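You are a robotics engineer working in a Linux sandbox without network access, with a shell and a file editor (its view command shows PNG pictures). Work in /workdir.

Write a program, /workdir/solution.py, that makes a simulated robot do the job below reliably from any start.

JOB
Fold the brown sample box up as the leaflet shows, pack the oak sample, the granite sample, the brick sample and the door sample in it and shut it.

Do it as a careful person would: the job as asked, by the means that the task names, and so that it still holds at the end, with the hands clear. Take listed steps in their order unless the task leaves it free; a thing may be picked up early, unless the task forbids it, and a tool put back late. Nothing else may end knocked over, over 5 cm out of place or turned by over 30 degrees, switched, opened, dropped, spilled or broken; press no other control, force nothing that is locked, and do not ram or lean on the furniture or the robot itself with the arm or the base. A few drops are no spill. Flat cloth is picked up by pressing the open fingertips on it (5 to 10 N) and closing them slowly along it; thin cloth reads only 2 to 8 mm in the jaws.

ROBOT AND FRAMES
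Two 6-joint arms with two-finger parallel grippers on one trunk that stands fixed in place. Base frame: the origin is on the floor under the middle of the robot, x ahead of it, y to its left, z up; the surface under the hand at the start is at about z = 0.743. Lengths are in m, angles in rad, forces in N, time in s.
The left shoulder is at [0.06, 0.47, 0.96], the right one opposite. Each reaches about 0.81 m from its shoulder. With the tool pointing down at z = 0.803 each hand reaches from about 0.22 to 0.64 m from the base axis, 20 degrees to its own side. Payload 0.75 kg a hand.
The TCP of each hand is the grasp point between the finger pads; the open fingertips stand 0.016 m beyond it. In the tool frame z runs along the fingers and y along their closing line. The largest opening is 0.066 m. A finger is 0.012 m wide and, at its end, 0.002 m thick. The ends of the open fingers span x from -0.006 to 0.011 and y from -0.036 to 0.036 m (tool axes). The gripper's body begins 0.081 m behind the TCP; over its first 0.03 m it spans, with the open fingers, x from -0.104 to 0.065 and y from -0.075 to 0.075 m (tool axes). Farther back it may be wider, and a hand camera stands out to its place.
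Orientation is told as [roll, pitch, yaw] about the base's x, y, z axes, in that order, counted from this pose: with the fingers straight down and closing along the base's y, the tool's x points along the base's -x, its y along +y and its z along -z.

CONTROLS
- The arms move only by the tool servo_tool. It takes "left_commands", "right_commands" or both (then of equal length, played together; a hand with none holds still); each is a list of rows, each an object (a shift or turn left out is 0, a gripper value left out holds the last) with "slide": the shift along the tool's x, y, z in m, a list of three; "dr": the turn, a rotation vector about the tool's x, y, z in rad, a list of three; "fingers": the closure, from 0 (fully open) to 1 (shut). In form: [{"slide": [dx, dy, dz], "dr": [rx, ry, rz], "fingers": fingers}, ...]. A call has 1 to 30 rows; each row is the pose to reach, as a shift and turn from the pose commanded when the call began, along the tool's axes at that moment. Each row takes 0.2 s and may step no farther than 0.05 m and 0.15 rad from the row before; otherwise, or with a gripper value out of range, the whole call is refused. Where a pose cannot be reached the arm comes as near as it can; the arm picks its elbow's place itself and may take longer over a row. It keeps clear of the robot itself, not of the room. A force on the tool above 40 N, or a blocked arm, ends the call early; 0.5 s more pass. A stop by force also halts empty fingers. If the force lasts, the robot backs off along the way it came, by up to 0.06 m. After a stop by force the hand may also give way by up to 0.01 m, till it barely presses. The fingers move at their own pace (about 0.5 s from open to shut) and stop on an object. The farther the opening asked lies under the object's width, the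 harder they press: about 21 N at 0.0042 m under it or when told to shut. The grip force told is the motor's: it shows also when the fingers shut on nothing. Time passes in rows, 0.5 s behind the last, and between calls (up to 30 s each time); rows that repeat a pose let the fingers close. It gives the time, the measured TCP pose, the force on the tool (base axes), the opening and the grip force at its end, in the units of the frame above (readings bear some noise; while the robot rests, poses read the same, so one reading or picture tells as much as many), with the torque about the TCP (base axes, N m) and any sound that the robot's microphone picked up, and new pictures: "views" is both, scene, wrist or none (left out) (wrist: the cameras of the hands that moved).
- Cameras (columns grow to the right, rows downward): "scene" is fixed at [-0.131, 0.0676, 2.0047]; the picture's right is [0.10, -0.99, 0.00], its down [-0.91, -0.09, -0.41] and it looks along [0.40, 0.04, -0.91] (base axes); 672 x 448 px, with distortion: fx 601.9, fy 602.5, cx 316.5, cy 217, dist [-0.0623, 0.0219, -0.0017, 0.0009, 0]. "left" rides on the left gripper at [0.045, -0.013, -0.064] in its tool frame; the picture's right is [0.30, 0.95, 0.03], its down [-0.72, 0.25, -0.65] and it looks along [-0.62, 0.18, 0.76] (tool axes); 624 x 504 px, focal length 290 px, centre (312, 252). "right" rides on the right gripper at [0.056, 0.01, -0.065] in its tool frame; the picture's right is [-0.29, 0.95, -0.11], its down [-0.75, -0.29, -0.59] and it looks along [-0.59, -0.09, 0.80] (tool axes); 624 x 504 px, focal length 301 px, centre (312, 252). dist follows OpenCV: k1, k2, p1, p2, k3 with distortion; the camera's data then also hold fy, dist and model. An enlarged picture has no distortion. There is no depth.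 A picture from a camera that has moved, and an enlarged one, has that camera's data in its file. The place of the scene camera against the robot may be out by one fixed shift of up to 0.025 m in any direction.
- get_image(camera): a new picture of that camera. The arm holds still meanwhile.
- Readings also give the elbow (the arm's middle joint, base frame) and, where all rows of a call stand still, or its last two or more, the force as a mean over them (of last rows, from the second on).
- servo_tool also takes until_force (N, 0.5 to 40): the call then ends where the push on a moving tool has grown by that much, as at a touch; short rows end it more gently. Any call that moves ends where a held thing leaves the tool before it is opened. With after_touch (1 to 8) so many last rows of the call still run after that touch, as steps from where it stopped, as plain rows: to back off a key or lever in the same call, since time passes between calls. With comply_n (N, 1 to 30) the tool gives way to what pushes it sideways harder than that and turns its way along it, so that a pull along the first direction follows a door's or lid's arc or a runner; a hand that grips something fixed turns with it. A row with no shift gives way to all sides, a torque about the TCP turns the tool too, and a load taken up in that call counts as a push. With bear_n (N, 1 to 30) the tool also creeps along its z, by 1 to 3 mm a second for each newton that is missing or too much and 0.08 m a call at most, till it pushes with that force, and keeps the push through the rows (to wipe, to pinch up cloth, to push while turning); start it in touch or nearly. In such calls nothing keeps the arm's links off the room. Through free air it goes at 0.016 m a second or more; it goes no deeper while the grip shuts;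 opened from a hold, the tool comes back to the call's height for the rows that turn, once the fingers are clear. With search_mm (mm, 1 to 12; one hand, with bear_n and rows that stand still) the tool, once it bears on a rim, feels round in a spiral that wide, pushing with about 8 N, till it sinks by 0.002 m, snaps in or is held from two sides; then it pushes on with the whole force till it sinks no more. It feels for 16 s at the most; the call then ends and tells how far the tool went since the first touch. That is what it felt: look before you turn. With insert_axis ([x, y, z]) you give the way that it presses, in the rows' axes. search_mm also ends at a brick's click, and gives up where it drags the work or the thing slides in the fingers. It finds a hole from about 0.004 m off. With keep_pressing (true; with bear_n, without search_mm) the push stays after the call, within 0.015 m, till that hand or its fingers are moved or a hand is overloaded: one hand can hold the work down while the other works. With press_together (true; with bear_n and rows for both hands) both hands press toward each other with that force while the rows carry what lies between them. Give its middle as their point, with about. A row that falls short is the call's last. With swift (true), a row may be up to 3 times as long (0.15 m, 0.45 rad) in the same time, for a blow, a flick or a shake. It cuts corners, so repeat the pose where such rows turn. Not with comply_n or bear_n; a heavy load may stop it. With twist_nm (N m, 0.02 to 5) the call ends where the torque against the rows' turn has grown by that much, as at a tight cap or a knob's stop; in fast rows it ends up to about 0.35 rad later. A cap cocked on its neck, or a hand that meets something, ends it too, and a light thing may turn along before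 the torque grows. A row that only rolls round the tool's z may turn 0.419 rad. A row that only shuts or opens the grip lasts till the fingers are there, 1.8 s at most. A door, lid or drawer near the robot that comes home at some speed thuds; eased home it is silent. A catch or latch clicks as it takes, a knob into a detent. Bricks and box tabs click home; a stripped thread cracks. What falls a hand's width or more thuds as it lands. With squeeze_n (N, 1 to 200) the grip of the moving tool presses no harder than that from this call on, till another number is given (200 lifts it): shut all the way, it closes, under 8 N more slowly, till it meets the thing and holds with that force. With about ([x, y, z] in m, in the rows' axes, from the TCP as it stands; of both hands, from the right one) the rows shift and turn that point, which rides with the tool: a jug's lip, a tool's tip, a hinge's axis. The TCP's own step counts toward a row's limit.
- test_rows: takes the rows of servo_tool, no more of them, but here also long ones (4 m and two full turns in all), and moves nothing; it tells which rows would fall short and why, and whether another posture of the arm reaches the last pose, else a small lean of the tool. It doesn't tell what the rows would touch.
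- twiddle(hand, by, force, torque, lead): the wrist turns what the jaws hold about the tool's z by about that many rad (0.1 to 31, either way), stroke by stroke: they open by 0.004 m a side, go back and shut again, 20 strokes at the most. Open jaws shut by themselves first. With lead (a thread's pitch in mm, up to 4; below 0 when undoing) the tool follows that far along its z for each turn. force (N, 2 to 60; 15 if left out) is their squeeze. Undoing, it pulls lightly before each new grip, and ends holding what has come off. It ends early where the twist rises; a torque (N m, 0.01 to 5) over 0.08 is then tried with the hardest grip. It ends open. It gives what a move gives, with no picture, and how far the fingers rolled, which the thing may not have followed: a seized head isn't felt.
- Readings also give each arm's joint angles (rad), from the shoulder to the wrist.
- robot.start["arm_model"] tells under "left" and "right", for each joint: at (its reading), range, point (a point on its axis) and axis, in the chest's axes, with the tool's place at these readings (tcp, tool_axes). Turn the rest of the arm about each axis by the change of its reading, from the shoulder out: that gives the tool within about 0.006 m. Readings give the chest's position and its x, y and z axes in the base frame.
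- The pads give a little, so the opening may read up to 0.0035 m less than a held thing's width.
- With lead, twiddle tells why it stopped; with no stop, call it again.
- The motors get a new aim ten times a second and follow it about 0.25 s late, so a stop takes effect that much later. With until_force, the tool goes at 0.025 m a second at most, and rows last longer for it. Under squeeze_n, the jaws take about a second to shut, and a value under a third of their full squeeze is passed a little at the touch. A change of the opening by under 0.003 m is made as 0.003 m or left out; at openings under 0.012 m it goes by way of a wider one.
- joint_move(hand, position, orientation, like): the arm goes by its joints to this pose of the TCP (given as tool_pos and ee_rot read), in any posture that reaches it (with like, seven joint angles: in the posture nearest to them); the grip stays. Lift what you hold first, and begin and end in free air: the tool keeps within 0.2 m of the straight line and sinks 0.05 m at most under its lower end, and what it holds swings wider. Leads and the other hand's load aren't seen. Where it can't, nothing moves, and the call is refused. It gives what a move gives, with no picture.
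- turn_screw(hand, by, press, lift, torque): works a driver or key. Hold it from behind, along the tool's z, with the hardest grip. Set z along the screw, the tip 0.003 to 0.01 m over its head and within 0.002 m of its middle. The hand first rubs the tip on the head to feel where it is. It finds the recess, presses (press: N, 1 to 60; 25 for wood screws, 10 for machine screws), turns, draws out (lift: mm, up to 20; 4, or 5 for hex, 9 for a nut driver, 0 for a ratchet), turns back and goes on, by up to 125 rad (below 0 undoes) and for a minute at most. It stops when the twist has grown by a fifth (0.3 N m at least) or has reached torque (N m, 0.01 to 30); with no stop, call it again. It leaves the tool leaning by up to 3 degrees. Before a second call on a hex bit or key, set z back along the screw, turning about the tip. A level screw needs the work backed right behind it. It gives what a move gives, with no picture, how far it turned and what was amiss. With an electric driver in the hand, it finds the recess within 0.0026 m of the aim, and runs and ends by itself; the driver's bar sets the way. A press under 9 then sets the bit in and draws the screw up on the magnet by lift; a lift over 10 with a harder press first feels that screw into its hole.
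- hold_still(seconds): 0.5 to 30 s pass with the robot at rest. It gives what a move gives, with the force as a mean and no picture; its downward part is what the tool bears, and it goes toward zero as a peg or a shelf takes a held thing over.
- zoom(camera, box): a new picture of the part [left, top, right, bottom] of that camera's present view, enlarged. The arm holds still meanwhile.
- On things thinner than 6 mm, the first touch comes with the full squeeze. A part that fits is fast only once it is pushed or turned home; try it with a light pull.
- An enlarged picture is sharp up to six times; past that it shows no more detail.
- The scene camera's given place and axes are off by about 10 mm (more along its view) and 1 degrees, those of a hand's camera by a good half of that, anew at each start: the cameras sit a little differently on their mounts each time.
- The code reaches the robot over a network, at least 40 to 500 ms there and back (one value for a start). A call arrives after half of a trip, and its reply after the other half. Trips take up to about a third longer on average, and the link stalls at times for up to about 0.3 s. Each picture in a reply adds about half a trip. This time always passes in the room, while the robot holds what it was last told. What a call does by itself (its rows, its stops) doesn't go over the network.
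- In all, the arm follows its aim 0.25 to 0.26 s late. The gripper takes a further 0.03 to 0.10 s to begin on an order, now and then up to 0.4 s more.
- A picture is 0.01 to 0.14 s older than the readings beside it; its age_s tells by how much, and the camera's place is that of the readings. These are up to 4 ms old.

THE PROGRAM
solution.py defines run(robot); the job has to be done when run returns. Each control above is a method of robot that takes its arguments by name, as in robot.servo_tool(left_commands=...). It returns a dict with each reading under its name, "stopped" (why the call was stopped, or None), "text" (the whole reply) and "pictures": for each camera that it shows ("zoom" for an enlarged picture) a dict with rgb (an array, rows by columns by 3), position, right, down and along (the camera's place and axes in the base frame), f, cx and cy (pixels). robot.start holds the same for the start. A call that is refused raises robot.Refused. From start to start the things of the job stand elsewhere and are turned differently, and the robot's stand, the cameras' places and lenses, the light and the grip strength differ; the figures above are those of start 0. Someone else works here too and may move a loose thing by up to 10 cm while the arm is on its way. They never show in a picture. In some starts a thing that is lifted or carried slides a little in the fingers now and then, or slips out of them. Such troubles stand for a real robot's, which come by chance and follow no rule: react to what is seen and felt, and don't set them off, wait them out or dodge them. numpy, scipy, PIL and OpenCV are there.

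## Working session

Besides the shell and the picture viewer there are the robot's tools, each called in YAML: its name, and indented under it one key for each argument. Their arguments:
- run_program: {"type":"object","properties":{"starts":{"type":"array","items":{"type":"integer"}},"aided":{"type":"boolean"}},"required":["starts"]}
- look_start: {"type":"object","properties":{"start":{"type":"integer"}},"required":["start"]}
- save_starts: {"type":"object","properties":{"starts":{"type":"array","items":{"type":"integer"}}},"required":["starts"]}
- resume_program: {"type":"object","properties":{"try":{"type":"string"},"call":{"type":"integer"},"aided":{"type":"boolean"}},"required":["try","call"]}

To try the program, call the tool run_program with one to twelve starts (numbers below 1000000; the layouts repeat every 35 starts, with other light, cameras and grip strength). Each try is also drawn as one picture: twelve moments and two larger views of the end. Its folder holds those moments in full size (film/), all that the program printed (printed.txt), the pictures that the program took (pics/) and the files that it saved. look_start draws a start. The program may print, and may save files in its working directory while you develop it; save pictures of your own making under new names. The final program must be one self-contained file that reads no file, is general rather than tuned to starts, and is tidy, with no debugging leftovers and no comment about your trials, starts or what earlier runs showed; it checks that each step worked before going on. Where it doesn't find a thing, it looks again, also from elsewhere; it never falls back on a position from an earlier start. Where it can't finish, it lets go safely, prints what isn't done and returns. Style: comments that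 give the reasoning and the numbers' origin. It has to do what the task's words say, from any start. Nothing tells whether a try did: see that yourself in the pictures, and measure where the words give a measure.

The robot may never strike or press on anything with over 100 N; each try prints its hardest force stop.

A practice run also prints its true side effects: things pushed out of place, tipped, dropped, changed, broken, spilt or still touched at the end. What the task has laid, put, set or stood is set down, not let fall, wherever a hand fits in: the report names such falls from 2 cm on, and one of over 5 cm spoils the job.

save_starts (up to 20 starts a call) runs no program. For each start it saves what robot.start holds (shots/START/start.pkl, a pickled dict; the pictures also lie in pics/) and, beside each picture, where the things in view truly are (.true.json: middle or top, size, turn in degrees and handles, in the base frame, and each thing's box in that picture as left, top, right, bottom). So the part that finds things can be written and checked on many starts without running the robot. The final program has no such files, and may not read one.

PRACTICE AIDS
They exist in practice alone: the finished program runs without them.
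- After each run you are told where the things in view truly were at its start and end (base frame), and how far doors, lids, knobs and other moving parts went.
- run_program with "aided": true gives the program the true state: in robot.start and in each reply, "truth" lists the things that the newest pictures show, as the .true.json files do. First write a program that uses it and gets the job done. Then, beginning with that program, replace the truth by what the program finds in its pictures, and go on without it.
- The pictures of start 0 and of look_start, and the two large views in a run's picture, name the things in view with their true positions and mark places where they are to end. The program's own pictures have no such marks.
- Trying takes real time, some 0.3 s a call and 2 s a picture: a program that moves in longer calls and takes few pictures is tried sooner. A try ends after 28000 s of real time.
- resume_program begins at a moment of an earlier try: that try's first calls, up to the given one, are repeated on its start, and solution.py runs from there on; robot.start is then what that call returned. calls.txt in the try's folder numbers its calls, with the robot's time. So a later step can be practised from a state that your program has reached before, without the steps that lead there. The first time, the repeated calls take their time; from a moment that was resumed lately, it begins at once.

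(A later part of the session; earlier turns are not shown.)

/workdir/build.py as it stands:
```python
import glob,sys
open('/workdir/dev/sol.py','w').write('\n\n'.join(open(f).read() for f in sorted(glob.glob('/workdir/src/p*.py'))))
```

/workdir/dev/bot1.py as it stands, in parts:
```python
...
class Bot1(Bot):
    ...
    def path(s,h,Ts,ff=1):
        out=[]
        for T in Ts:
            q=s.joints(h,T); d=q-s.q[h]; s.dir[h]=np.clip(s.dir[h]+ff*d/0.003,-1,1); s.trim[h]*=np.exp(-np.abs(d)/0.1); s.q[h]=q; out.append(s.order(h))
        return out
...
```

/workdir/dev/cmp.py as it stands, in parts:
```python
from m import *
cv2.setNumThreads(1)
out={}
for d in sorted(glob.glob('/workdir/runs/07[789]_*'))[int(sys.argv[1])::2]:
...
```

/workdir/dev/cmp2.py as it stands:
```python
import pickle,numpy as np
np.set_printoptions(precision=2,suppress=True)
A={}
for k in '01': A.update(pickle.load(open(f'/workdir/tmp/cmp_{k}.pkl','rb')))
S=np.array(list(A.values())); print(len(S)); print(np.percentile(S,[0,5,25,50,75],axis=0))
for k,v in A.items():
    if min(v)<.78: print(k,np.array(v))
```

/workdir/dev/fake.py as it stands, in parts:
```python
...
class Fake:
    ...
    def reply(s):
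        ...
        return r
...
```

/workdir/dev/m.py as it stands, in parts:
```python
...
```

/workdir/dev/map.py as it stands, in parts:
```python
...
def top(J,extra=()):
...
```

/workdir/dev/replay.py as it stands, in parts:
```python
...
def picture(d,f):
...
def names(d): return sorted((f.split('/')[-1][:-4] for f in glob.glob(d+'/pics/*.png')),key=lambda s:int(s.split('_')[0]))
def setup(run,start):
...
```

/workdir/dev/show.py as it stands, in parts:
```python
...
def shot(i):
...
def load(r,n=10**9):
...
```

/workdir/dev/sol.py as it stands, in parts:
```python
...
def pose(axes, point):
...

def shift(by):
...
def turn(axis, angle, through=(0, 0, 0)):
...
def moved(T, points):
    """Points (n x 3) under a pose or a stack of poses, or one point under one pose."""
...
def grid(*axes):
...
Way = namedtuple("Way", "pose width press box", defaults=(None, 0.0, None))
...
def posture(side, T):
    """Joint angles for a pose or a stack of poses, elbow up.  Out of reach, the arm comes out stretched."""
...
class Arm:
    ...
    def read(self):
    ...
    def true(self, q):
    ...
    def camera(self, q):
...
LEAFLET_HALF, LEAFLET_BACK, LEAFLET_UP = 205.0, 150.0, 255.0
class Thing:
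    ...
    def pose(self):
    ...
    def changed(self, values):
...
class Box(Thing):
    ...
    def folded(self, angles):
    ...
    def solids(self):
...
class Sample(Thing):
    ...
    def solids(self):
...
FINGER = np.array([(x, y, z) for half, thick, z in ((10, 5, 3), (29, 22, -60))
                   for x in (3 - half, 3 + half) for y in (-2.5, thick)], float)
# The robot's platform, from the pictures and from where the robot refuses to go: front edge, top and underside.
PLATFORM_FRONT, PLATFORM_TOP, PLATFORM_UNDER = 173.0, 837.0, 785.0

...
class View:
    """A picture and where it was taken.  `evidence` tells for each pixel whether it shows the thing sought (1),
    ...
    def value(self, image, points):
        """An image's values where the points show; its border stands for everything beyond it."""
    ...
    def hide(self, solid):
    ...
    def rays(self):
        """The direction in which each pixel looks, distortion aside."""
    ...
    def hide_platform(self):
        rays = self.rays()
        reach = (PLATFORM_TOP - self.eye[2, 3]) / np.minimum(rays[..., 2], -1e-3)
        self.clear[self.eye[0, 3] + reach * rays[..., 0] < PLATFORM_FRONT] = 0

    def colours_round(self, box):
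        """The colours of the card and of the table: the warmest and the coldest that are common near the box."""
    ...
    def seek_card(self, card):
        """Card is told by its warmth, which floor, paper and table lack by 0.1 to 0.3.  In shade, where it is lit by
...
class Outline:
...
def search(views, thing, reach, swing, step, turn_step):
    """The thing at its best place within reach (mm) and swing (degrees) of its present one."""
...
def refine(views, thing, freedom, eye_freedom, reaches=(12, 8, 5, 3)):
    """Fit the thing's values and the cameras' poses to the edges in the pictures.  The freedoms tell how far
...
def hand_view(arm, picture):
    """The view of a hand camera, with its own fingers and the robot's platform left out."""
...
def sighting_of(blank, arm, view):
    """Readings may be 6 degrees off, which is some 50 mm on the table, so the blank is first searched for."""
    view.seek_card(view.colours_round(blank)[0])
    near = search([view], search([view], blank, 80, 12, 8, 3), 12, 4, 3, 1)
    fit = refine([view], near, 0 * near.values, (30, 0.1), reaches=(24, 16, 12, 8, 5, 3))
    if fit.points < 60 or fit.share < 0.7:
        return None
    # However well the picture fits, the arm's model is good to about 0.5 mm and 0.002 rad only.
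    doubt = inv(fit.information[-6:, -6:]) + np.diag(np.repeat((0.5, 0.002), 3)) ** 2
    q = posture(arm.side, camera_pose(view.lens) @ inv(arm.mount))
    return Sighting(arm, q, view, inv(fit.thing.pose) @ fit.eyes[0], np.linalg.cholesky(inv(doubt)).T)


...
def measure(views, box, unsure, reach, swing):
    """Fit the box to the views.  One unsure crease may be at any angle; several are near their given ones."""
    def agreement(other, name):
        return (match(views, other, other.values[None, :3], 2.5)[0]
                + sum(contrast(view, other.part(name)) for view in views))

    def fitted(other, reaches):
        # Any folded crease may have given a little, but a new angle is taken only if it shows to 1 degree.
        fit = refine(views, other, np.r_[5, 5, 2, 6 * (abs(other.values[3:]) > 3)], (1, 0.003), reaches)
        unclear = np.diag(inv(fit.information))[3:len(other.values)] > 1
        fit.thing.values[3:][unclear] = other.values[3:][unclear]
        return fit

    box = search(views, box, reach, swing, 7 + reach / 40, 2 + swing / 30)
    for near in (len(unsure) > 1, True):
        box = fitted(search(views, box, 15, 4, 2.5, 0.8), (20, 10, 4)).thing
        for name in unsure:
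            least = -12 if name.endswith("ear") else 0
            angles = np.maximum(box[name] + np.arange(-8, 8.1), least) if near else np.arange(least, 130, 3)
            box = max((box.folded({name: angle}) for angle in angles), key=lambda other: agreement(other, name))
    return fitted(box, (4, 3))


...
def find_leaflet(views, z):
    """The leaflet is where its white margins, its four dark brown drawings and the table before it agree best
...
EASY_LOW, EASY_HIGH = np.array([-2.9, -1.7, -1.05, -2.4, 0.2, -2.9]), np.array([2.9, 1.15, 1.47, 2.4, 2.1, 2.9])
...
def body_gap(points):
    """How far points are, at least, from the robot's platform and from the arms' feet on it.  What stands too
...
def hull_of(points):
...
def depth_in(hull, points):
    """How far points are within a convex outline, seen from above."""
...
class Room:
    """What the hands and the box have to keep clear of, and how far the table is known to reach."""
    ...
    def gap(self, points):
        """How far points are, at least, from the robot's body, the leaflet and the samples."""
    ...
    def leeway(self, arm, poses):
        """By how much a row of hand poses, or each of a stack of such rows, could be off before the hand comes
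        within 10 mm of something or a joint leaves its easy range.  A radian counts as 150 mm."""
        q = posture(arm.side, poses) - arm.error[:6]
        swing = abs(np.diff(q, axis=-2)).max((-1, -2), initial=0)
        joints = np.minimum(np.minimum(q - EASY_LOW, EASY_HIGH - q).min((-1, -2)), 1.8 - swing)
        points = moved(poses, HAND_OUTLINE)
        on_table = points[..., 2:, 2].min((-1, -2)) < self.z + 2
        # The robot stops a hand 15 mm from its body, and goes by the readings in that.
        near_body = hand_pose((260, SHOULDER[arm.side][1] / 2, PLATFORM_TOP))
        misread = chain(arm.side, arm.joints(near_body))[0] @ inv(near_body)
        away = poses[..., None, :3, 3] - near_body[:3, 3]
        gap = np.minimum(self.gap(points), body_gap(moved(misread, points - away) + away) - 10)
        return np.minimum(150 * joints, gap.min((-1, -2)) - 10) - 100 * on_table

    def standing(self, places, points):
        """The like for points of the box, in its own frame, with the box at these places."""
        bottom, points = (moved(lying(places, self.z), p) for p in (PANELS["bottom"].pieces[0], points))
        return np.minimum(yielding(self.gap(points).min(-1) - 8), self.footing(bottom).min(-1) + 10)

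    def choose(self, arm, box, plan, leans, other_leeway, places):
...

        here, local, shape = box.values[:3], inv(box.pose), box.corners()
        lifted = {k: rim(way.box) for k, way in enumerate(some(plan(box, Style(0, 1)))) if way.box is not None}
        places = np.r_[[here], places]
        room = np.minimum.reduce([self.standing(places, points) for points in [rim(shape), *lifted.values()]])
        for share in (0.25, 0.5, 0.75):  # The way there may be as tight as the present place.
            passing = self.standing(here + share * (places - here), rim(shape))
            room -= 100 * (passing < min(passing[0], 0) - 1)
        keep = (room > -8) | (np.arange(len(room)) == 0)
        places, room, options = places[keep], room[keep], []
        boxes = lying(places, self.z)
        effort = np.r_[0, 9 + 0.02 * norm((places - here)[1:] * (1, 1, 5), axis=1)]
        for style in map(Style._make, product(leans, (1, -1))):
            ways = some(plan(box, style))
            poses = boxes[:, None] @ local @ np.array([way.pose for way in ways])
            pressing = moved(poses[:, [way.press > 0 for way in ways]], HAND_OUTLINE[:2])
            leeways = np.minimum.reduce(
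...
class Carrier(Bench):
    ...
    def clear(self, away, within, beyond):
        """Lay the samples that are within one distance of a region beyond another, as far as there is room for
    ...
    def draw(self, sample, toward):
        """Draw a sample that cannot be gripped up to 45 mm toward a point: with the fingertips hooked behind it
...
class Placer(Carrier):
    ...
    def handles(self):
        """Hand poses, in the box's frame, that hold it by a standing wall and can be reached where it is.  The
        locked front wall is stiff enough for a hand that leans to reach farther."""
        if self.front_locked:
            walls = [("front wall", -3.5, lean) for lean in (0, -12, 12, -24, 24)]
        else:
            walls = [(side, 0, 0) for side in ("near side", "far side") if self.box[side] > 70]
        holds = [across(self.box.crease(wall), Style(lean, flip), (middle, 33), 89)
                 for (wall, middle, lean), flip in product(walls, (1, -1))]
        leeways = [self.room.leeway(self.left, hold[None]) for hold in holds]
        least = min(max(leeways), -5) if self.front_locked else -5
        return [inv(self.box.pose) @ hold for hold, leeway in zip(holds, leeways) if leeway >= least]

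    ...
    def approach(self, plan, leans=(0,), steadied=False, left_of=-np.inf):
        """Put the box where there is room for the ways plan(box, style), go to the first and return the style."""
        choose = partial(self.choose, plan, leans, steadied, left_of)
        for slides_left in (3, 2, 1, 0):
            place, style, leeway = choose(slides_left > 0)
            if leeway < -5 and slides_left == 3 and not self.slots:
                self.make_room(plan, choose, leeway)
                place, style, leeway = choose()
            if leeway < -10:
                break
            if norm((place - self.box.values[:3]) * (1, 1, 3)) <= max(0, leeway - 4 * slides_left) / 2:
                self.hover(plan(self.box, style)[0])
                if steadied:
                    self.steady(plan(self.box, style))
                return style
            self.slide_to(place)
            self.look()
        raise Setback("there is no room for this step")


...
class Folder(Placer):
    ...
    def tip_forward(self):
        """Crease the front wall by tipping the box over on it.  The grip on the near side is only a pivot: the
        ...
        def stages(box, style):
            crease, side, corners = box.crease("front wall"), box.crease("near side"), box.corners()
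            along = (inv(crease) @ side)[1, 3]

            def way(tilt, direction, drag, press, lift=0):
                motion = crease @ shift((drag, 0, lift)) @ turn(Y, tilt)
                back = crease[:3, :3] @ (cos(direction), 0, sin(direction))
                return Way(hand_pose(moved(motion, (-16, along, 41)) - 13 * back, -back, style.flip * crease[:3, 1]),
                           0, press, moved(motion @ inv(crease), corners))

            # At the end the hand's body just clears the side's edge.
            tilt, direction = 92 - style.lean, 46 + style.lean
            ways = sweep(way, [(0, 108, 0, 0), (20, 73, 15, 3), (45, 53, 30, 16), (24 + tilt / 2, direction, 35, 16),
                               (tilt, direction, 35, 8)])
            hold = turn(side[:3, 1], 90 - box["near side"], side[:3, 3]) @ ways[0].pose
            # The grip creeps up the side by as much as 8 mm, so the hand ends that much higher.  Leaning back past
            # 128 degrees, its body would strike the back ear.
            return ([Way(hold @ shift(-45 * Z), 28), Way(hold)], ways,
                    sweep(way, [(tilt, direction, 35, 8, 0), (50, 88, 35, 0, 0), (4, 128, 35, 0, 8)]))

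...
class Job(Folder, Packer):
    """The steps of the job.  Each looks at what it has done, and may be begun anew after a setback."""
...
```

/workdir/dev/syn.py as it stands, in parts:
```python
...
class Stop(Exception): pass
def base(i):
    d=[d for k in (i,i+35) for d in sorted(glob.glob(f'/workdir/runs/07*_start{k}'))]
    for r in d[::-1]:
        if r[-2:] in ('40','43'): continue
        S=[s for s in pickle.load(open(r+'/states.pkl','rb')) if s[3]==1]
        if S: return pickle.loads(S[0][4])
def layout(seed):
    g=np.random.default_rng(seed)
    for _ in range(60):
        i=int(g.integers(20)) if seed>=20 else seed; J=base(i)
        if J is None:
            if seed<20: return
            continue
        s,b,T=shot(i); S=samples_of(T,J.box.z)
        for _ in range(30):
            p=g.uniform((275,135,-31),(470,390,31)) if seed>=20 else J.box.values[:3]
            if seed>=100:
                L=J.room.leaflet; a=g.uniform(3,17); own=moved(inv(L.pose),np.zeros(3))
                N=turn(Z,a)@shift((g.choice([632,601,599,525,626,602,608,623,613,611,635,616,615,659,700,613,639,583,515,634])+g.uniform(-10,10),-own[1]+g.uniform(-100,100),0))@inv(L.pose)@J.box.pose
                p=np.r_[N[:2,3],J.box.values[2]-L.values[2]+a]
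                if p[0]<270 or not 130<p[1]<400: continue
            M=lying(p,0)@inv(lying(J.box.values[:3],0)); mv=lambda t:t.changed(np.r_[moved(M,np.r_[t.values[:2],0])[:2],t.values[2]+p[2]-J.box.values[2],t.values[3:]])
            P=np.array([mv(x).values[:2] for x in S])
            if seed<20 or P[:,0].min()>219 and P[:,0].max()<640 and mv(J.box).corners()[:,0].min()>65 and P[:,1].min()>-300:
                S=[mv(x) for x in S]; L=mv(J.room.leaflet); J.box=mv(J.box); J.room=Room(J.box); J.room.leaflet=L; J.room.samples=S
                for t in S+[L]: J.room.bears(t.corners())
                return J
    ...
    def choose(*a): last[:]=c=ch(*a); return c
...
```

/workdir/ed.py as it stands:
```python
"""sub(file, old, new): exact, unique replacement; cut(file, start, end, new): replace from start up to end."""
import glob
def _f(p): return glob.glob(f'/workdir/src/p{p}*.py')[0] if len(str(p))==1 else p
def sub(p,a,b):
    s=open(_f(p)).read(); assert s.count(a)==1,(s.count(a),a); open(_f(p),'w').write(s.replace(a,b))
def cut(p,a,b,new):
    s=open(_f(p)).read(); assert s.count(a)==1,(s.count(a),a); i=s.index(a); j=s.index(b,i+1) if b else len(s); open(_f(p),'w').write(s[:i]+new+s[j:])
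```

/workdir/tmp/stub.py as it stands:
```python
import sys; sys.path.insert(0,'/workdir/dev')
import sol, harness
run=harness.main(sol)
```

```bash
cd /workdir; cat > tmp/e.py <<'E'
from ed import *
sub(5,'''        box = fitted(search(views, box, 15, 4, 2.5, 0.8), (20, 10, 4)).thing
''','''        rough = fitted(search(views, box, 15, 4, 2.5, 0.8), (20, 10, 4))
        box = rough.thing
''')
sub(5,'''    return fitted(box, (4, 3))
''','''    fine = fitted(box, (4, 3))
    return fine if fine.share > rough.share - 0.1 else rough  # Contrast can draw a panel to another one's edge.
''')
E
PYTHONPATH=. python3 tmp/e.py; python3 build.py; sed -i "s/for bb,u in .*/for bb,u in [(b,m['args'][0])]:/" dev/cmp.py; cd dev; export OMP_NUM_THREADS=1 OPENBLAS_NUM_THREADS=1; python3 cmp.py 0 & python3 cmp.py 1; wait; python3 cmp2.py
cat > d.py <<'E'
from replay import *
for s in range(20,32):
    print(s); d,A,box,B=setup(f'080_start{s}',s); print((box.values[:3]-B.values[:3]),round(box.z-B.z,1))
    if s==30:
        L=A['left']
        def V(n):
            v=hand_view(L,picture(d,f'{n:03d}_left')); v.seek_card(L.card_colour); return v
        b=box.changed(np.r_[498,244,8,box.values[3:]]).folded({'far side':86.6})
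        for ns in ([254,256],[254,256,258,261]): f=measure([V(n) for n in ns],b,[],130,30); print(f.points,f.share)
E
python3 d.py | tr '\n' ' '
```

```text
39
[[0.74]
 [0.85]
 [0.95]
 [0.96]
 [0.97]]
('079_start47', 1020) [0.74]
20 no sighting 031_left [ 0.1 -0.   0.3] -0.0 21 [ 5.7 -1.5 -0.1] -1.0 22 no sighting 030_left [0.6 1.9 0.2] 3.9 23 [ 2.5 -3.1 -1.1] 3.3 24 [ 0.5 -0.  -0.3] 0.2 25 no sighting 032_left [-7.8  3.2  0.3] 1.3 26 [-3.1 -3.5  0.1] 0.9 27 no sighting 018_left no sighting 021_left no sighting 024_left [ 2.8 -1.7 -0.1] 5.0 28 no sighting 025_left [-5.6  3.  -0.5] 2.2 29 [ 0.8  2.3 -0.5] 2.5 30 no sighting 052_right no sighting 063_right [-1.1 -2.2 -0.5] -1.2 374 0.8461538461538461 865 0.8728557013118062 31 [ 1.3  0.1 -1. ] 2.3 
```

```bash
cd /workdir; cat > dev/d.py <<'E'
from replay import *
ims=[]
for s,fs in ((27,['018_left','021_left','024_left']),(30,['052_right','063_right']),(20,['031_left'])):
    d,A,box,B=setup(f'080_start{s}',s)
    for f in fs:
        v=hand_view(A[f[4:]],picture(d,f)); v.seek_card(v.colours_round(box)[0])
        near = search([v], search([v], box, 80, 12, 8, 3), 12, 4, 3, 1)
        fit = refine([v], near, 0 * near.values, (30, 0.1), reaches=(24, 16, 12, 8, 5, 3)); print(f,fit.points,fit.share); v.eye=fit.eyes[0]
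        ims.append(cv2.resize(np.hstack([draw(v,fit.thing),draw(v,fit.thing,ev=True)]),None,fx=.6,fy=.6,interpolation=cv2.INTER_AREA))
cv2.imwrite('/workdir/tmp/o.png',np.vstack([np.hstack(ims[k:k+2]) for k in (0,2,4)]))
E
./py dev/d.py
```

```text
no sighting 018_left
no sighting 021_left
no sighting 024_left
018_left 85 0.6746031746031746
021_left 67 0.6568627450980392
024_left 73 0.5407407407407407
no sighting 052_right
no sighting 063_right
052_right 153 0.575187969924812
063_right 202 0.643312101910828
no sighting 031_left
031_left 37 0.9024390243902439
```

View /workdir/tmp/o.png

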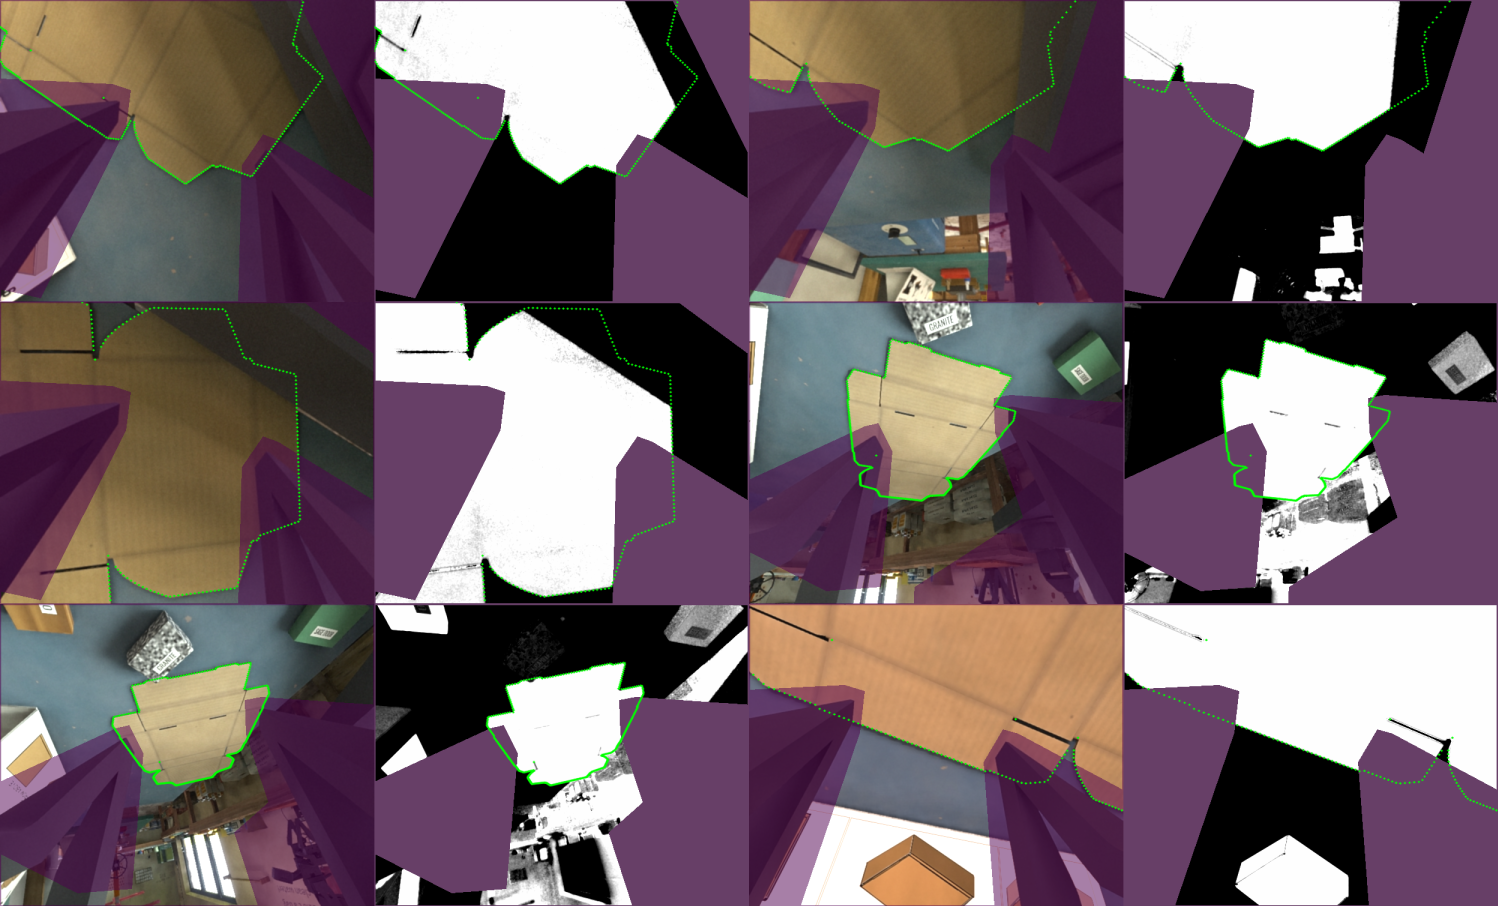

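```bash
cd /workdir; cat > tmp/e.py <<'E'
from ed import *
sub(4,'''        reach = (PLATFORM_TOP - self.eye[2, 3]) / np.minimum(rays[..., 2], -1e-3)
        self.clear[self.eye[0, 3] + reach * rays[..., 0] < PLATFORM_FRONT] = 0
''','''        for height in (PLATFORM_TOP, PLATFORM_UNDER):
            reach = (height - self.eye[2, 3]) / np.minimum(rays[..., 2], -1e-3)
            self.clear[self.eye[0, 3] + reach * rays[..., 0] < PLATFORM_FRONT] = 0
''')
sub(5,'if fit.points < 60 or fit.share < 0.7:','if fit.points * fit.share < 50 or fit.share < 0.55:')
E
PYTHONPATH=. python3 tmp/e.py; sed -i "s/(30,\['052_right','063_right'\]),(20,\['031_left'\])/(28,['025_left'])/; s/for k in (0,2,4)/for k in (0,2)/" dev/d.py; ./py dev/d.py
```

```text
018_left 85 0.8947368421052632
021_left 68 0.9066666666666666
024_left 73 0.7156862745098039
025_left 73 0.7934782608695652
```

View /workdir/tmp/o.png

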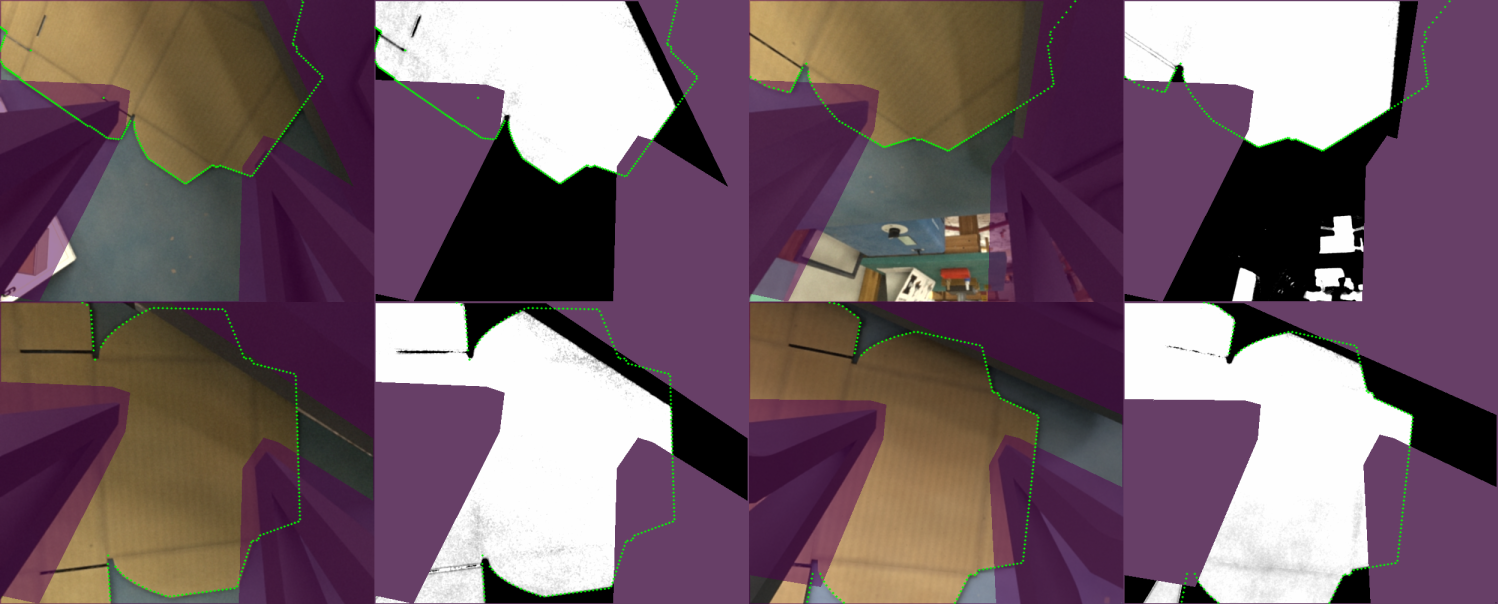

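```bash
cd /workdir; cat > dev/d.py <<'E'
from replay import *
rows=[]
for s in (27,28,25,22):
    d,A,box,B=setup(f'080_start{s}',s); R=[]
    for f in [f for f in names(d) if not f.startswith('000') and 'scene' not in f][:19]:
        a=A[f[4:]]; v=hand_view(a,picture(d,f)); si=sighting_of(box,a,v)
        if not si: continue
        v.eye=B.pose@inv(box.pose)@a.camera(si.q)
        w=View(picture(d,f),v.eye); 
        for side in (-1,1): w.hide(moved(v.eye@inv(a.camera(si.q))@a.true(si.q),(FINGER+33*Y)*(1,side,1)))
        w.seek_card(a.card_colour)
        S=[moved(B.pose,x) for x in B.solids()]; H=[hull_of(x) for x in S]; xs=[]
        for y in range(200,520,6):
            P=grid(np.arange(230,90,-.5),[y],[B.z+2]); inside=np.max([depth_in(h,P) for h in H],0)>3
            e=w.value(w.evidence,P); k=np.argmax(e<=0)
            if 6<k<len(P)-10 and e[k+4]<-.5 and inside[k-5:k+8].all(): xs.append(P[k,0])
        if len(xs)>2:
            x=np.median(xs); m=(w.eye[0,3]-x)/(w.eye[2,3]-B.z-2); R.append((m,x+m*(785-B.z-2))); print(s,f,len(xs),'slope %.2f x at 785: %.1f'%R[-1])
    rows+=R
m,x=np.array(rows).T; p=np.polyfit(m,x,1); print('front',p[1],'under',785-p[0])
E
./py dev/d.py
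```

```text
27 012_left 17 slope 0.13 x at 785: 180.0
27 018_left 19 slope 0.34 x at 785: 183.8
27 021_left 14 slope 0.30 x at 785: 182.6
27 024_left 19 slope 0.56 x at 785: 186.4
27 074_left 11 slope 0.55 x at 785: 186.2
28 012_left 8 slope 0.22 x at 785: 180.3
28 019_left 13 slope 0.39 x at 785: 180.7
28 022_left 6 slope 0.58 x at 785: 185.3
28 025_left 7 slope 0.69 x at 785: 184.9
28 050_right 10 slope 0.33 x at 785: 180.1
no sighting 032_left
no sighting 030_left
front 178.02974477195306 under 772.8147600359828
```

```bash
cd /workdir; cat > dev/d.py <<'E'
from replay import *
from multiprocessing import Pool
def mk(s):
    d,A,box,B=setup(f'080_start{s}',s)
    V=[hand_view(A[f[4:]],picture(d,f)) for f in [f for f in names(d) if not f.startswith('000') and 'scene' not in f][:19]]
    L,sc=find_leaflet(V,box.z); S=shot(s)
    J=Job(SimpleNamespace(start=S[0])); J.left,J.right=A['left'],A['right']; J.box=box; J.room=Room(box); J.room.leaflet=L; J.robot=J.left.robot=J.right.robot=None
    for a in A.values(): a.reply={k:v for k,v in a.reply.items() if k!='pictures'}
    pickle.dump(J,open(f'/workdir/tmp/base{s}.pkl','wb')); t=S[2].get('leaflet')
    return s,L.values[:3],round(sc,1),t and (t['centre'],t['yaw']+90)
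for r in Pool(2).imap(mk,range(20,32)): print(r)
E
export OMP_NUM_THREADS=1 OPENBLAS_NUM_THREADS=1; ./py dev/d.py | grep -v "no sigh"; python3 - <<'E'
s=open('dev/syn.py').read()
s=s.replace("def base(i):\n","N=32\ndef base(i):\n    if os.path.exists(f'/workdir/tmp/base{i}.pkl'): return pickle.load(open(f'/workdir/tmp/base{i}.pkl','rb'))\n")
s=s.replace("g.integers(20)","g.integers(N)").replace("seed>=20","seed>=N").replace("seed<20","seed<N").replace("N=turn(Z,a)","Q=turn(Z,a)").replace("np.r_[N[:2,3]","np.r_[Q[:2,3]")
open('dev/syn.py','w').write(s)
E
time ./py dev/syn.py 5,25,27,28
```

```text
(20, array([650. , 284. ,   1.3]), np.float32(3.7), None)
(21, array([654. , 303. ,  -1.7]), np.float32(2.9), None)
(22, array([603., 179.,   0.]), np.float32(4.6), None)
(23, array([603. , 425. ,   8.3]), np.float32(3.7), None)
(24, array([610., 242.,  -3.]), np.float32(3.6), None)
(25, array([521. , 269. ,  18.3]), np.float32(4.3), None)
(26, array([656. , 146. ,   4.3]), np.float32(3.9), None)
(27, array([601. , 303. ,   0.7]), np.float32(4.7), None)
(28, array([545., 380.,  20.]), np.float32(3.8), None)
(29, array([684. , 150. ,  -0.7]), np.float32(3.2), None)
(30, array([798., 118., -35.]), np.float32(3.5), None)
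(31, array([612., 412.,  -1.]), np.float32(4.4), None)
5 [277. 369.  14.] T; tip_ -1
25 [342. 144.   6.] tip_ -11!!
real	3m2.966s
user	5m0.928s
sys	0m36.475s
```

```bash
cd /workdir; export OMP_NUM_THREADS=1 OPENBLAS_NUM_THREADS=1; SAVE=tip_forward ./py dev/syn.py 5,25,28,27; cat dev/map.py; grep -n "LEAFLET_BACK.*=" src/p3*.py; cat > dev/tip.py <<'E'
from syn import *
from map import top
def at_tip(i):
    J=layout(i); J.box,J.room.samples,J.room.leaflet,J.room.ground=pickle.load(open(f'/workdir/tmp/syn{i}.pkl','rb'))
    got=[]
    def ap(plan,leans): got.append((plan,leans)); raise Stop
    J.approach=ap
    try: J.tip_forward()
    except Stop: pass
    return J,*got[0]
def one(i):
    J,plan,leans=at_tip(i); c=J.choose(plan,leans,False,-np.inf); J.box.values[:3]=c.place; W=plan(J.box,c.style)
    P=np.concatenate([np.linspace(a.box,b.box,4).reshape(-1,3) for a,b in zip(W[2:],W[3:])]); slab=P[(P[:,2]>773)&(P[:,2]<837)]
    x,y,z=moved(inv(J.room.leaflet.pose),P).T; lg=np.maximum((z*LEAFLET_BACK-x*LEAFLET_UP)/np.hypot(LEAFLET_BACK,LEAFLET_UP),abs(y)-LEAFLET_HALF).min()
    foot=np.maximum(np.hypot(P[:,0]-60,P[:,1]-470)-120,abs(P[:,2]-910)-90).min()
    T=np.array([w.pose for w in W]); q=posture('left',T)
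    print(i,c,'platform %.0f foot %.0f leaflet %.0f hand %.0f'%(slab[:,0].min()-178,foot,lg,J.room.leeway(J.left,T)),(150*np.minimum(q-EASY_LOW,EASY_HIGH-q).min(0)).round())
    return top(J)
if __name__=='__main__': cv2.imwrite('/workdir/tmp/o.png',np.hstack(Pool(2).map(one,map(int,sys.argv[1].split(',')))))
E
./py dev/tip.py 5,25,28
```

```text
"""map.py RUN:n ...: top view of what the program knows"""
from show import *
def top(J,extra=()):
    im=np.full((560,760,3),255,np.uint8); px=lambda p:np.c_[(700-np.atleast_2d(p)[:,1])*.7,(900-np.atleast_2d(p)[:,0])*.7].astype(np.int32)
    for x in range(200,900,100): cv2.polylines(im,[px([(x,700),(x,-400)])],0,(225,)*3); cv2.putText(im,str(x),tuple(px((x,695))[0]),0,.4,0)
    for y in range(-300,700,100): cv2.polylines(im,[px([(100,y),(900,y)])],0,(225,)*3); cv2.putText(im,str(y),tuple(px((110,y))[0]),0,.4,0)
    cv2.polylines(im,[px(J.room.ground)],1,(255,150,0)); cv2.polylines(im,[px([(173,700),(173,-400)])],0,0)
    for t,c in [(J.box,(0,90,200)),(J.room.leaflet,(0,150,0))]+[(s,(200,0,200)) for s in J.room.samples]+[(e,(150,150,150)) for e in extra]:
        for s in t.solids(): cv2.polylines(im,[cv2.convexHull(px(moved(t.pose,s)))],1,c)
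    return im
if __name__=='__main__':
    cv2.imwrite('/workdir/tmp/o.png',np.hstack([top(load(a.split(':')[0],int(a.split(':')[1]))[1]) for a in sys.argv[1:]]))
51:LEAFLET_HALF, LEAFLET_BACK, LEAFLET_UP = 205.0, 150.0, 255.0
25 Choice(place=array([342., 240.,   6.]), style=Style(lean=0, flip=1), leeway=np.float64(-11.363980720773554)) platform -2 foot -2 leaflet 1 hand -11 [257.  -4.  37.  83.  13.  82.]
5 Choice(place=array([354., 404.,   8.]), style=Style(lean=0, flip=1), leeway=np.float64(-0.7048233292307327)) platform 2 foot 23 leaflet 7 hand -7 [285.  56.  58. 116.  18.  33.]
28 Choice(place=array([365., 420.,   8.]), style=Style(lean=0, flip=1), leeway=np.float64(1.0300461111610169)) platform 13 foot 36 leaflet 13 hand 3 [291.  61.  62. 140.  27.  46.]
```

View /workdir/tmp/o.png

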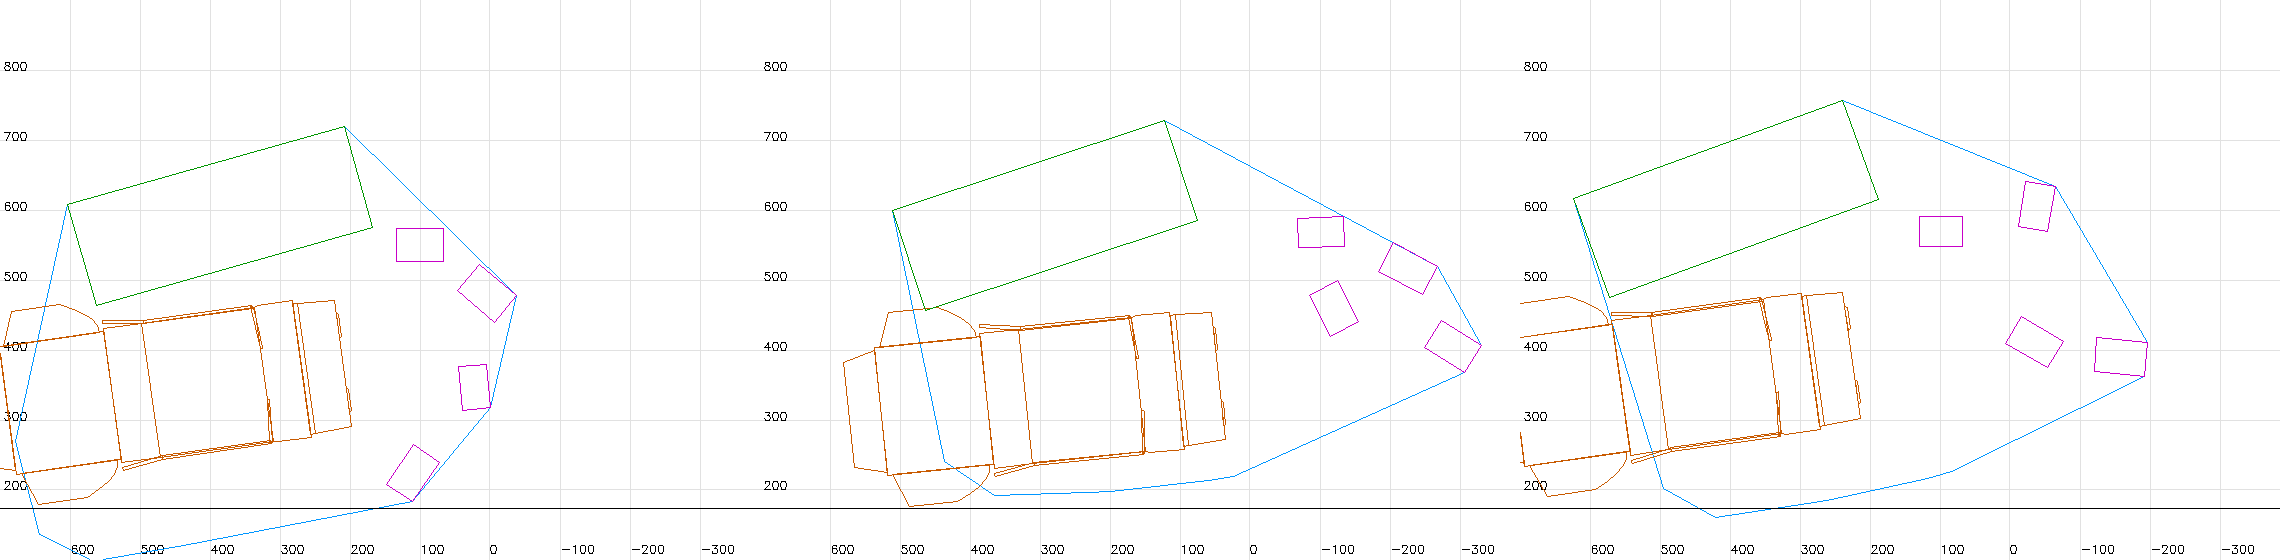

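```bash
cd /workdir; cat > tmp/e.py <<'E'
from ed import *
sub(4,'173.0, 837.0, 785.0','178.0, 837.0, 773.0')
sub(6,'body_gap(moved(misread, points - away) + away) - 10)','body_gap(moved(misread, points - away) + away) - 5)')
sub(6,'self.gap(points).min(-1) - 8)','self.gap(points).min(-1) - 6)')
sub(6,'keep = (room > -8)','keep = (room > -10)')
sub(9,'''            if leeway < -10:
                break''','''            if leeway < -15:  # The margins are used up.
                break''')
sub('a','''            return ([Way(hold @ shift(-45 * Z), 28), Way(hold)], ways,
''','''            return ([Way(hold @ shift(-45 * Z), 28, box=past_platform), Way(hold)], ways,
''')
sub('a','''            # The grip creeps up the side''','''            past_platform = np.concatenate([low.box for low in ways[3:5]])
            # The grip creeps up the side''')
E
PYTHONPATH=. python3 tmp/e.py; grep -n "PLATFORM_" src/*.py | cut -c1-170; export OMP_NUM_THREADS=1 OPENBLAS_NUM_THREADS=1; ./py dev/tip.py 5,25,28; time ./py dev/syn.py 5,25,27,28,30,3
```

```text
src/p4_vision.py:7:PLATFORM_FRONT, PLATFORM_TOP, PLATFORM_UNDER = 178.0, 837.0, 773.0
src/p4_vision.py:57:        for height in (PLATFORM_TOP, PLATFORM_UNDER):
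src/p4_vision.py:59:            self.clear[self.eye[0, 3] + reach * rays[..., 0] < PLATFORM_FRONT] = 0
src/p6_room.py:52:    return np.minimum(np.maximum(x - PLATFORM_FRONT, np.maximum(z - PLATFORM_TOP, 4 * (PLATFORM_UNDER - z))),
src/p6_room.py:107:        near_body = hand_pose((260, SHOULDER[arm.side][1] / 2, PLATFORM_TOP))
5 Choice(place=array([357., 400.,   8.]), style=Style(lean=0, flip=1), leeway=np.float64(-0.48417809320231653)) platform 5 foot 25 leaflet 5 hand -4 [285.  55.  61. 116.  18.  35.]
25 Choice(place=array([350., 260.,   8.]), style=Style(lean=0, flip=1), leeway=np.float64(-6.333791186474036)) platform -2 foot -1 leaflet 3 hand -4 [263.   3.  51.  82.  14.  78.]
28 Choice(place=array([365., 440.,   8.]), style=Style(lean=0, flip=1), leeway=np.float64(6.214103124785396)) platform 13 foot 38 leaflet 14 hand 3 [295.  66.  60. 151.  30.  44.]
5 [277. 369.  14.] T; tip_ -0
25 [342. 144.   6.] tip_ -6
real	5m39.188s
user	9m35.114s
sys	1m12.864s
```

```bash
cd /workdir; python3 build.py; cp tmp/stub.py solution.py
```

```text
(no output)
```

run_program:
  starts: [30,65,75,60,63,62,55,48,54,70,73,78]
  aided: true

```text
start 30: the program ran to its end; ended at 2571 s after 973 calls; force stops 0; side effects: none; picture: runs/083_start30/film.png
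truly, at the start (base frame, m): brown sample box middle [0.486, 0.172, 0.746], turned -11.0 degrees; oak sample middle [0.555, -0.172, 0.755], turned -116.0 degrees; brown sample box inside top [0.486, 0.174, 0.748], turned -11.0 degrees; granite sample middle [0.48, -0.077, 0.755], turned -155.0 degrees; brick sample middle [0.383, -0.135, 0.754], turned -47.0 degrees; door sample middle [0.267, -0.035, 0.754], turned 151.0 degrees; brown sample box left side middle [0.364, 0.196, 0.746], turned to 0.0 degrees (shut 90.0, open 0.0); brown sample box left front ear middle [0.344, 0.09, 0.746], turned to -0.0 degrees (shut 90.0, open 0.0); brown sample box left back ear middle [0.385, 0.301, 0.746], turned to 0.0 degrees (shut 90.0, open 0.0); brown sample box front wall middle [0.465, 0.065, 0.746], turned to -0.0 degrees (shut 90.0, open 0.0); brown sample box wall top middle [0.459, 0.034, 0.746], turned to -0.0 degrees (shut 90.0, open 0.0); brown sample box back wall middle [0.507, 0.279, 0.746], turned to -0.0 degrees (shut 90.0, open 0.0); brown sample box inner wall middle [0.453, 0.004, 0.746], turned to -0.0 degrees (shut 90.0, open 0.0); brown sample box right side middle [0.608, 0.148, 0.746], turned to 0.0 degrees (shut 90.0, open 0.0); brown sample box left lid wing middle [0.416, 0.406, 0.746], turned to 0.0 degrees (shut 90.0, open 0.0); brown sample box right front ear middle [0.587, 0.043, 0.746], turned to -0.0 degrees (shut 90.0, open 0.0)
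truly, at the end (base frame, m): brown sample box middle [0.458, 0.26, 0.746], turned -17.0 degrees; brown sample box left lid wing middle [0.375, 0.29, 0.777], turned to 98.7 degrees (shut 90.0, open 0.0); brown sample box left side middle [0.366, 0.288, 0.774], turned to 89.7 degrees (shut 90.0, open 0.0); brown sample box back wall middle [0.482, 0.339, 0.774], turned to 87.9 degrees (shut 90.0, open 0.0); brown sample box lid middle [0.46, 0.267, 0.798], turned to 94.6 degrees (shut 90.0, open 0.0); brown sample box wall top middle [0.436, 0.185, 0.802], turned to 83.9 degrees (shut 90.0, open 0.0); brown sample box lid flap middle [0.438, 0.193, 0.771], turned to 85.3 degrees (shut 90.0, open 0.0); brown sample box inner wall middle [0.437, 0.189, 0.775], turned to 95.3 degrees (shut 90.0, open 0.0); brown sample box front wall middle [0.435, 0.182, 0.774], turned to 89.5 degrees (shut 90.0, open 0.0); air scrubber switch middle [0.258, -0.325, 0.617], turned to -0.0 degrees (shut 0.0, open 50.0); brown sample box right lid wing middle [0.544, 0.239, 0.777], turned to 99.3 degrees (shut 90.0, open 0.0); brown sample box right side middle [0.551, 0.232, 0.774], turned to 89.7 degrees (shut 90.0, open 0.0)
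truly, parts that move: brown sample box left side turns from 90 (shut) to 0 (open) degrees: 0 at the start, 0 to 144.7 on the way, 89.7 at the end; brown sample box left front ear turns from 90 (shut) to 0 (open) degrees: -0 at the start, -19.4 to 141.1 on the way, 89.6 at the end; brown sample box left back ear turns from 90 (shut) to 0 (open) degrees: 0 at the start, -19.7 to 148.5 on the way, 89.8 at the end; brown sample box front wall turns from 90 (shut) to 0 (open) degrees: -0 at the start, -1 to 90.5 on the way, 89.5 at the end; brown sample box wall top turns from 90 (shut) to 0 (open) degrees: -0 at the start, -0 to 97.3 on the way, 83.9 at the end; brown sample box back wall turns from 90 (shut) to 0 (open) degrees: -0 at the start, -2 to 90.5 on the way, 87.9 at the end; brown sample box inner wall turns from 90 (shut) to 0 (open) degrees: -0 at the start, -0 to 108 on the way, 95.3 at the end; brown sample box right side turns from 90 (shut) to 0 (open) degrees: 0 at the start, 0 to 146.4 on the way, 89.7 at the end

start 65: the program ran to its end; ended at 2669 s after 1058 calls; force stops 0; side effects: none; picture: runs/083_start65/film.png
truly, at the start (base frame, m): brown sample box middle [0.486, 0.172, 0.746], turned -11.0 degrees; oak sample middle [0.555, -0.172, 0.755], turned -116.0 degrees; brown sample box inside top [0.486, 0.174, 0.748], turned -11.0 degrees; granite sample middle [0.48, -0.077, 0.755], turned -155.0 degrees; brick sample middle [0.383, -0.135, 0.754], turned -47.0 degrees; door sample middle [0.267, -0.035, 0.754], turned 151.0 degrees; brown sample box left side middle [0.364, 0.196, 0.746], turned to 0.0 degrees (shut 90.0, open 0.0); brown sample box left front ear middle [0.344, 0.09, 0.746], turned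 to -0.0 degrees (shut 90.0, open 0.0); brown sample box front wall middle [0.465, 0.065, 0.746], turned to -0.0 degrees (shut 90.0, open 0.0); brown sample box wall top middle [0.459, 0.034, 0.746], turned to -0.0 degrees (shut 90.0, open 0.0); brown sample box left back ear middle [0.385, 0.301, 0.746], turned to 0.0 degrees (shut 90.0, open 0.0); brown sample box inner wall middle [0.453, 0.004, 0.746], turned to -0.0 degrees (shut 90.0, open 0.0); brown sample box back wall middle [0.507, 0.279, 0.746], turned to -0.0 degrees (shut 90.0, open 0.0); brown sample box right side middle [0.608, 0.148, 0.746], turned to 0.0 degrees (shut 90.0, open 0.0); brown sample box right front ear middle [0.587, 0.043, 0.746], turned to -0.0 degrees (shut 90.0, open 0.0); brown sample box left lid wing middle [0.416, 0.406, 0.746], turned to 0.0 degrees (shut 90.0, open 0.0)
truly, at the end (base frame, m): brown sample box middle [0.456, 0.261, 0.746], turned -16.0 degrees; brown sample box left lid wing middle [0.37, 0.29, 0.777], turned to 94.5 degrees (shut 90.0, open 0.0); brown sample box left side middle [0.363, 0.288, 0.774], turned to 89.7 degrees (shut 90.0, open 0.0); brown sample box back wall middle [0.479, 0.341, 0.774], turned to 87.9 degrees (shut 90.0, open 0.0); brown sample box lid middle [0.458, 0.268, 0.798], turned to 94.4 degrees (shut 90.0, open 0.0); brown sample box wall top middle [0.434, 0.186, 0.802], turned to 85.3 degrees (shut 90.0, open 0.0); brown sample box lid flap middle [0.437, 0.194, 0.772], turned to 85.4 degrees (shut 90.0, open 0.0); brown sample box inner wall middle [0.435, 0.189, 0.775], turned to 93.9 degrees (shut 90.0, open 0.0); brown sample box front wall middle [0.433, 0.183, 0.774], turned to 89.5 degrees (shut 90.0, open 0.0); air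 scrubber switch middle [0.258, -0.325, 0.617], turned to -0.0 degrees (shut 0.0, open 50.0); brown sample box right lid wing middle [0.543, 0.241, 0.777], turned to 98.0 degrees (shut 90.0, open 0.0); brown sample box right side middle [0.549, 0.234, 0.774], turned to 89.7 degrees (shut 90.0, open 0.0)
truly, parts that move: brown sample box left side turns from 90 (shut) to 0 (open) degrees: 0 at the start, 0 to 144.5 on the way, 89.7 at the end; brown sample box left front ear turns from 90 (shut) to 0 (open) degrees: -0 at the start, -18.7 to 141.2 on the way, 89.6 at the end; brown sample box front wall turns from 90 (shut) to 0 (open) degrees: -0 at the start, -0.6 to 90.6 on the way, 89.5 at the end; brown sample box wall top turns from 90 (shut) to 0 (open) degrees: -0 at the start, -0 to 97.4 on the way, 85.3 at the end; brown sample box left back ear turns from 90 (shut) to 0 (open) degrees: 0 at the start, -18.9 to 148.3 on the way, 89.5 at the end; brown sample box inner wall turns from 90 (shut) to 0 (open) degrees: -0 at the start, -0 to 108.5 on the way, 93.9 at the end; brown sample box back wall turns from 90 (shut) to 0 (open) degrees: -0 at the start, -2 to 90.5 on the way, 87.9 at the end; brown sample box right side turns from 90 (shut) to 0 (open) degrees: 0 at the start, 0 to 145.3 on the way, 89.7 at the end
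Setback while trying to pack sample 1 of 4: the fingers have not got hold of a sample.

start 75: the program ran to its end; ended at 5465 s after 1779 calls; force stops 0; side effects: none; picture: runs/083_start75/film.png
truly, at the start (base frame, m): brown sample box middle [0.272, 0.373, 0.741], turned 15.0 degrees; oak sample middle [0.224, 0.11, 0.751], turned -34.0 degrees; brown sample box inside top [0.271, 0.374, 0.743], turned 15.0 degrees; granite sample middle [0.481, 0.004, 0.749], turned -130.0 degrees; brick sample middle [0.347, 0.022, 0.75], turned 6.0 degrees; door sample middle [0.418, 0.178, 0.749], turned -130.0 degrees; brown sample box inner wall middle [0.316, 0.208, 0.741], turned to -0.0 degrees (shut 90.0, open 0.0); brown sample box right side middle [0.392, 0.405, 0.741], turned to 0.0 degrees (shut 90.0, open 0.0); brown sample box wall top middle [0.308, 0.237, 0.741], turned to -0.0 degrees (shut 90.0, open 0.0); brown sample box right front ear middle [0.42, 0.301, 0.741], turned to -0.0 degrees (shut 90.0, open 0.0); brown sample box right back ear middle [0.364, 0.509, 0.741], turned to 0.0 degrees (shut 90.0, open 0.0); leaflet middle [0.599, 0.392, 0.872], turned -74.0 degrees; brown sample box front wall middle [0.3, 0.267, 0.741], turned to -0.0 degrees (shut 90.0, open 0.0); brown sample box back wall middle [0.244, 0.478, 0.741], turned to -0.0 degrees (shut 90.0, open 0.0); brown sample box right lid wing middle [0.325, 0.611, 0.741], turned to 0.0 degrees (shut 90.0, open 0.0); brown sample box lid middle [0.217, 0.578, 0.741], turned to 0.0 degrees (shut 90.0, open 0.0)
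truly, at the end (base frame, m): brown sample box middle [0.389, 0.348, 0.741], turned 26.0 degrees; oak sample middle [0.224, 0.11, 0.751], turned -34.0 degrees; brown sample box inside top [0.389, 0.349, 0.743], turned 26.0 degrees; granite sample middle [0.481, 0.004, 0.749], turned -130.0 degrees; brick sample middle [0.347, 0.022, 0.75], turned 6.0 degrees; door sample middle [0.545, 0.105, 0.749], turned -90.0 degrees; brown sample box left side middle [0.3, 0.305, 0.769], turned to 84.9 degrees (shut 90.0, open 0.0); brown sample box left back ear middle [0.253, 0.401, 0.768], turned to -1.3 degrees (shut 90.0, open 0.0); brown sample box left front ear middle [0.346, 0.208, 0.768], turned to -1.3 degrees (shut 90.0, open 0.0); brown sample box back wall middle [0.342, 0.446, 0.741], turned to 0.0 degrees (shut 90.0, open 0.0); brown sample box front wall middle [0.437, 0.249, 0.741], turned to -0.0 degrees (shut 90.0, open 0.0); brown sample box left lid wing middle [0.193, 0.494, 0.741], turned to 0.2 degrees (shut 90.0, open 0.0); brown sample box wall top middle [0.45, 0.222, 0.741], turned to -0.0 degrees (shut 90.0, open 0.0); brown sample box inner wall middle [0.463, 0.194, 0.741], turned to 0.0 degrees (shut 90.0, open 0.0); brown sample box right side middle [0.479, 0.391, 0.769], turned to 83.7 degrees (shut 90.0, open 0.0); brown sample box lid middle [0.297, 0.54, 0.741], turned to 0.0 degrees (shut 90.0, open 0.0)
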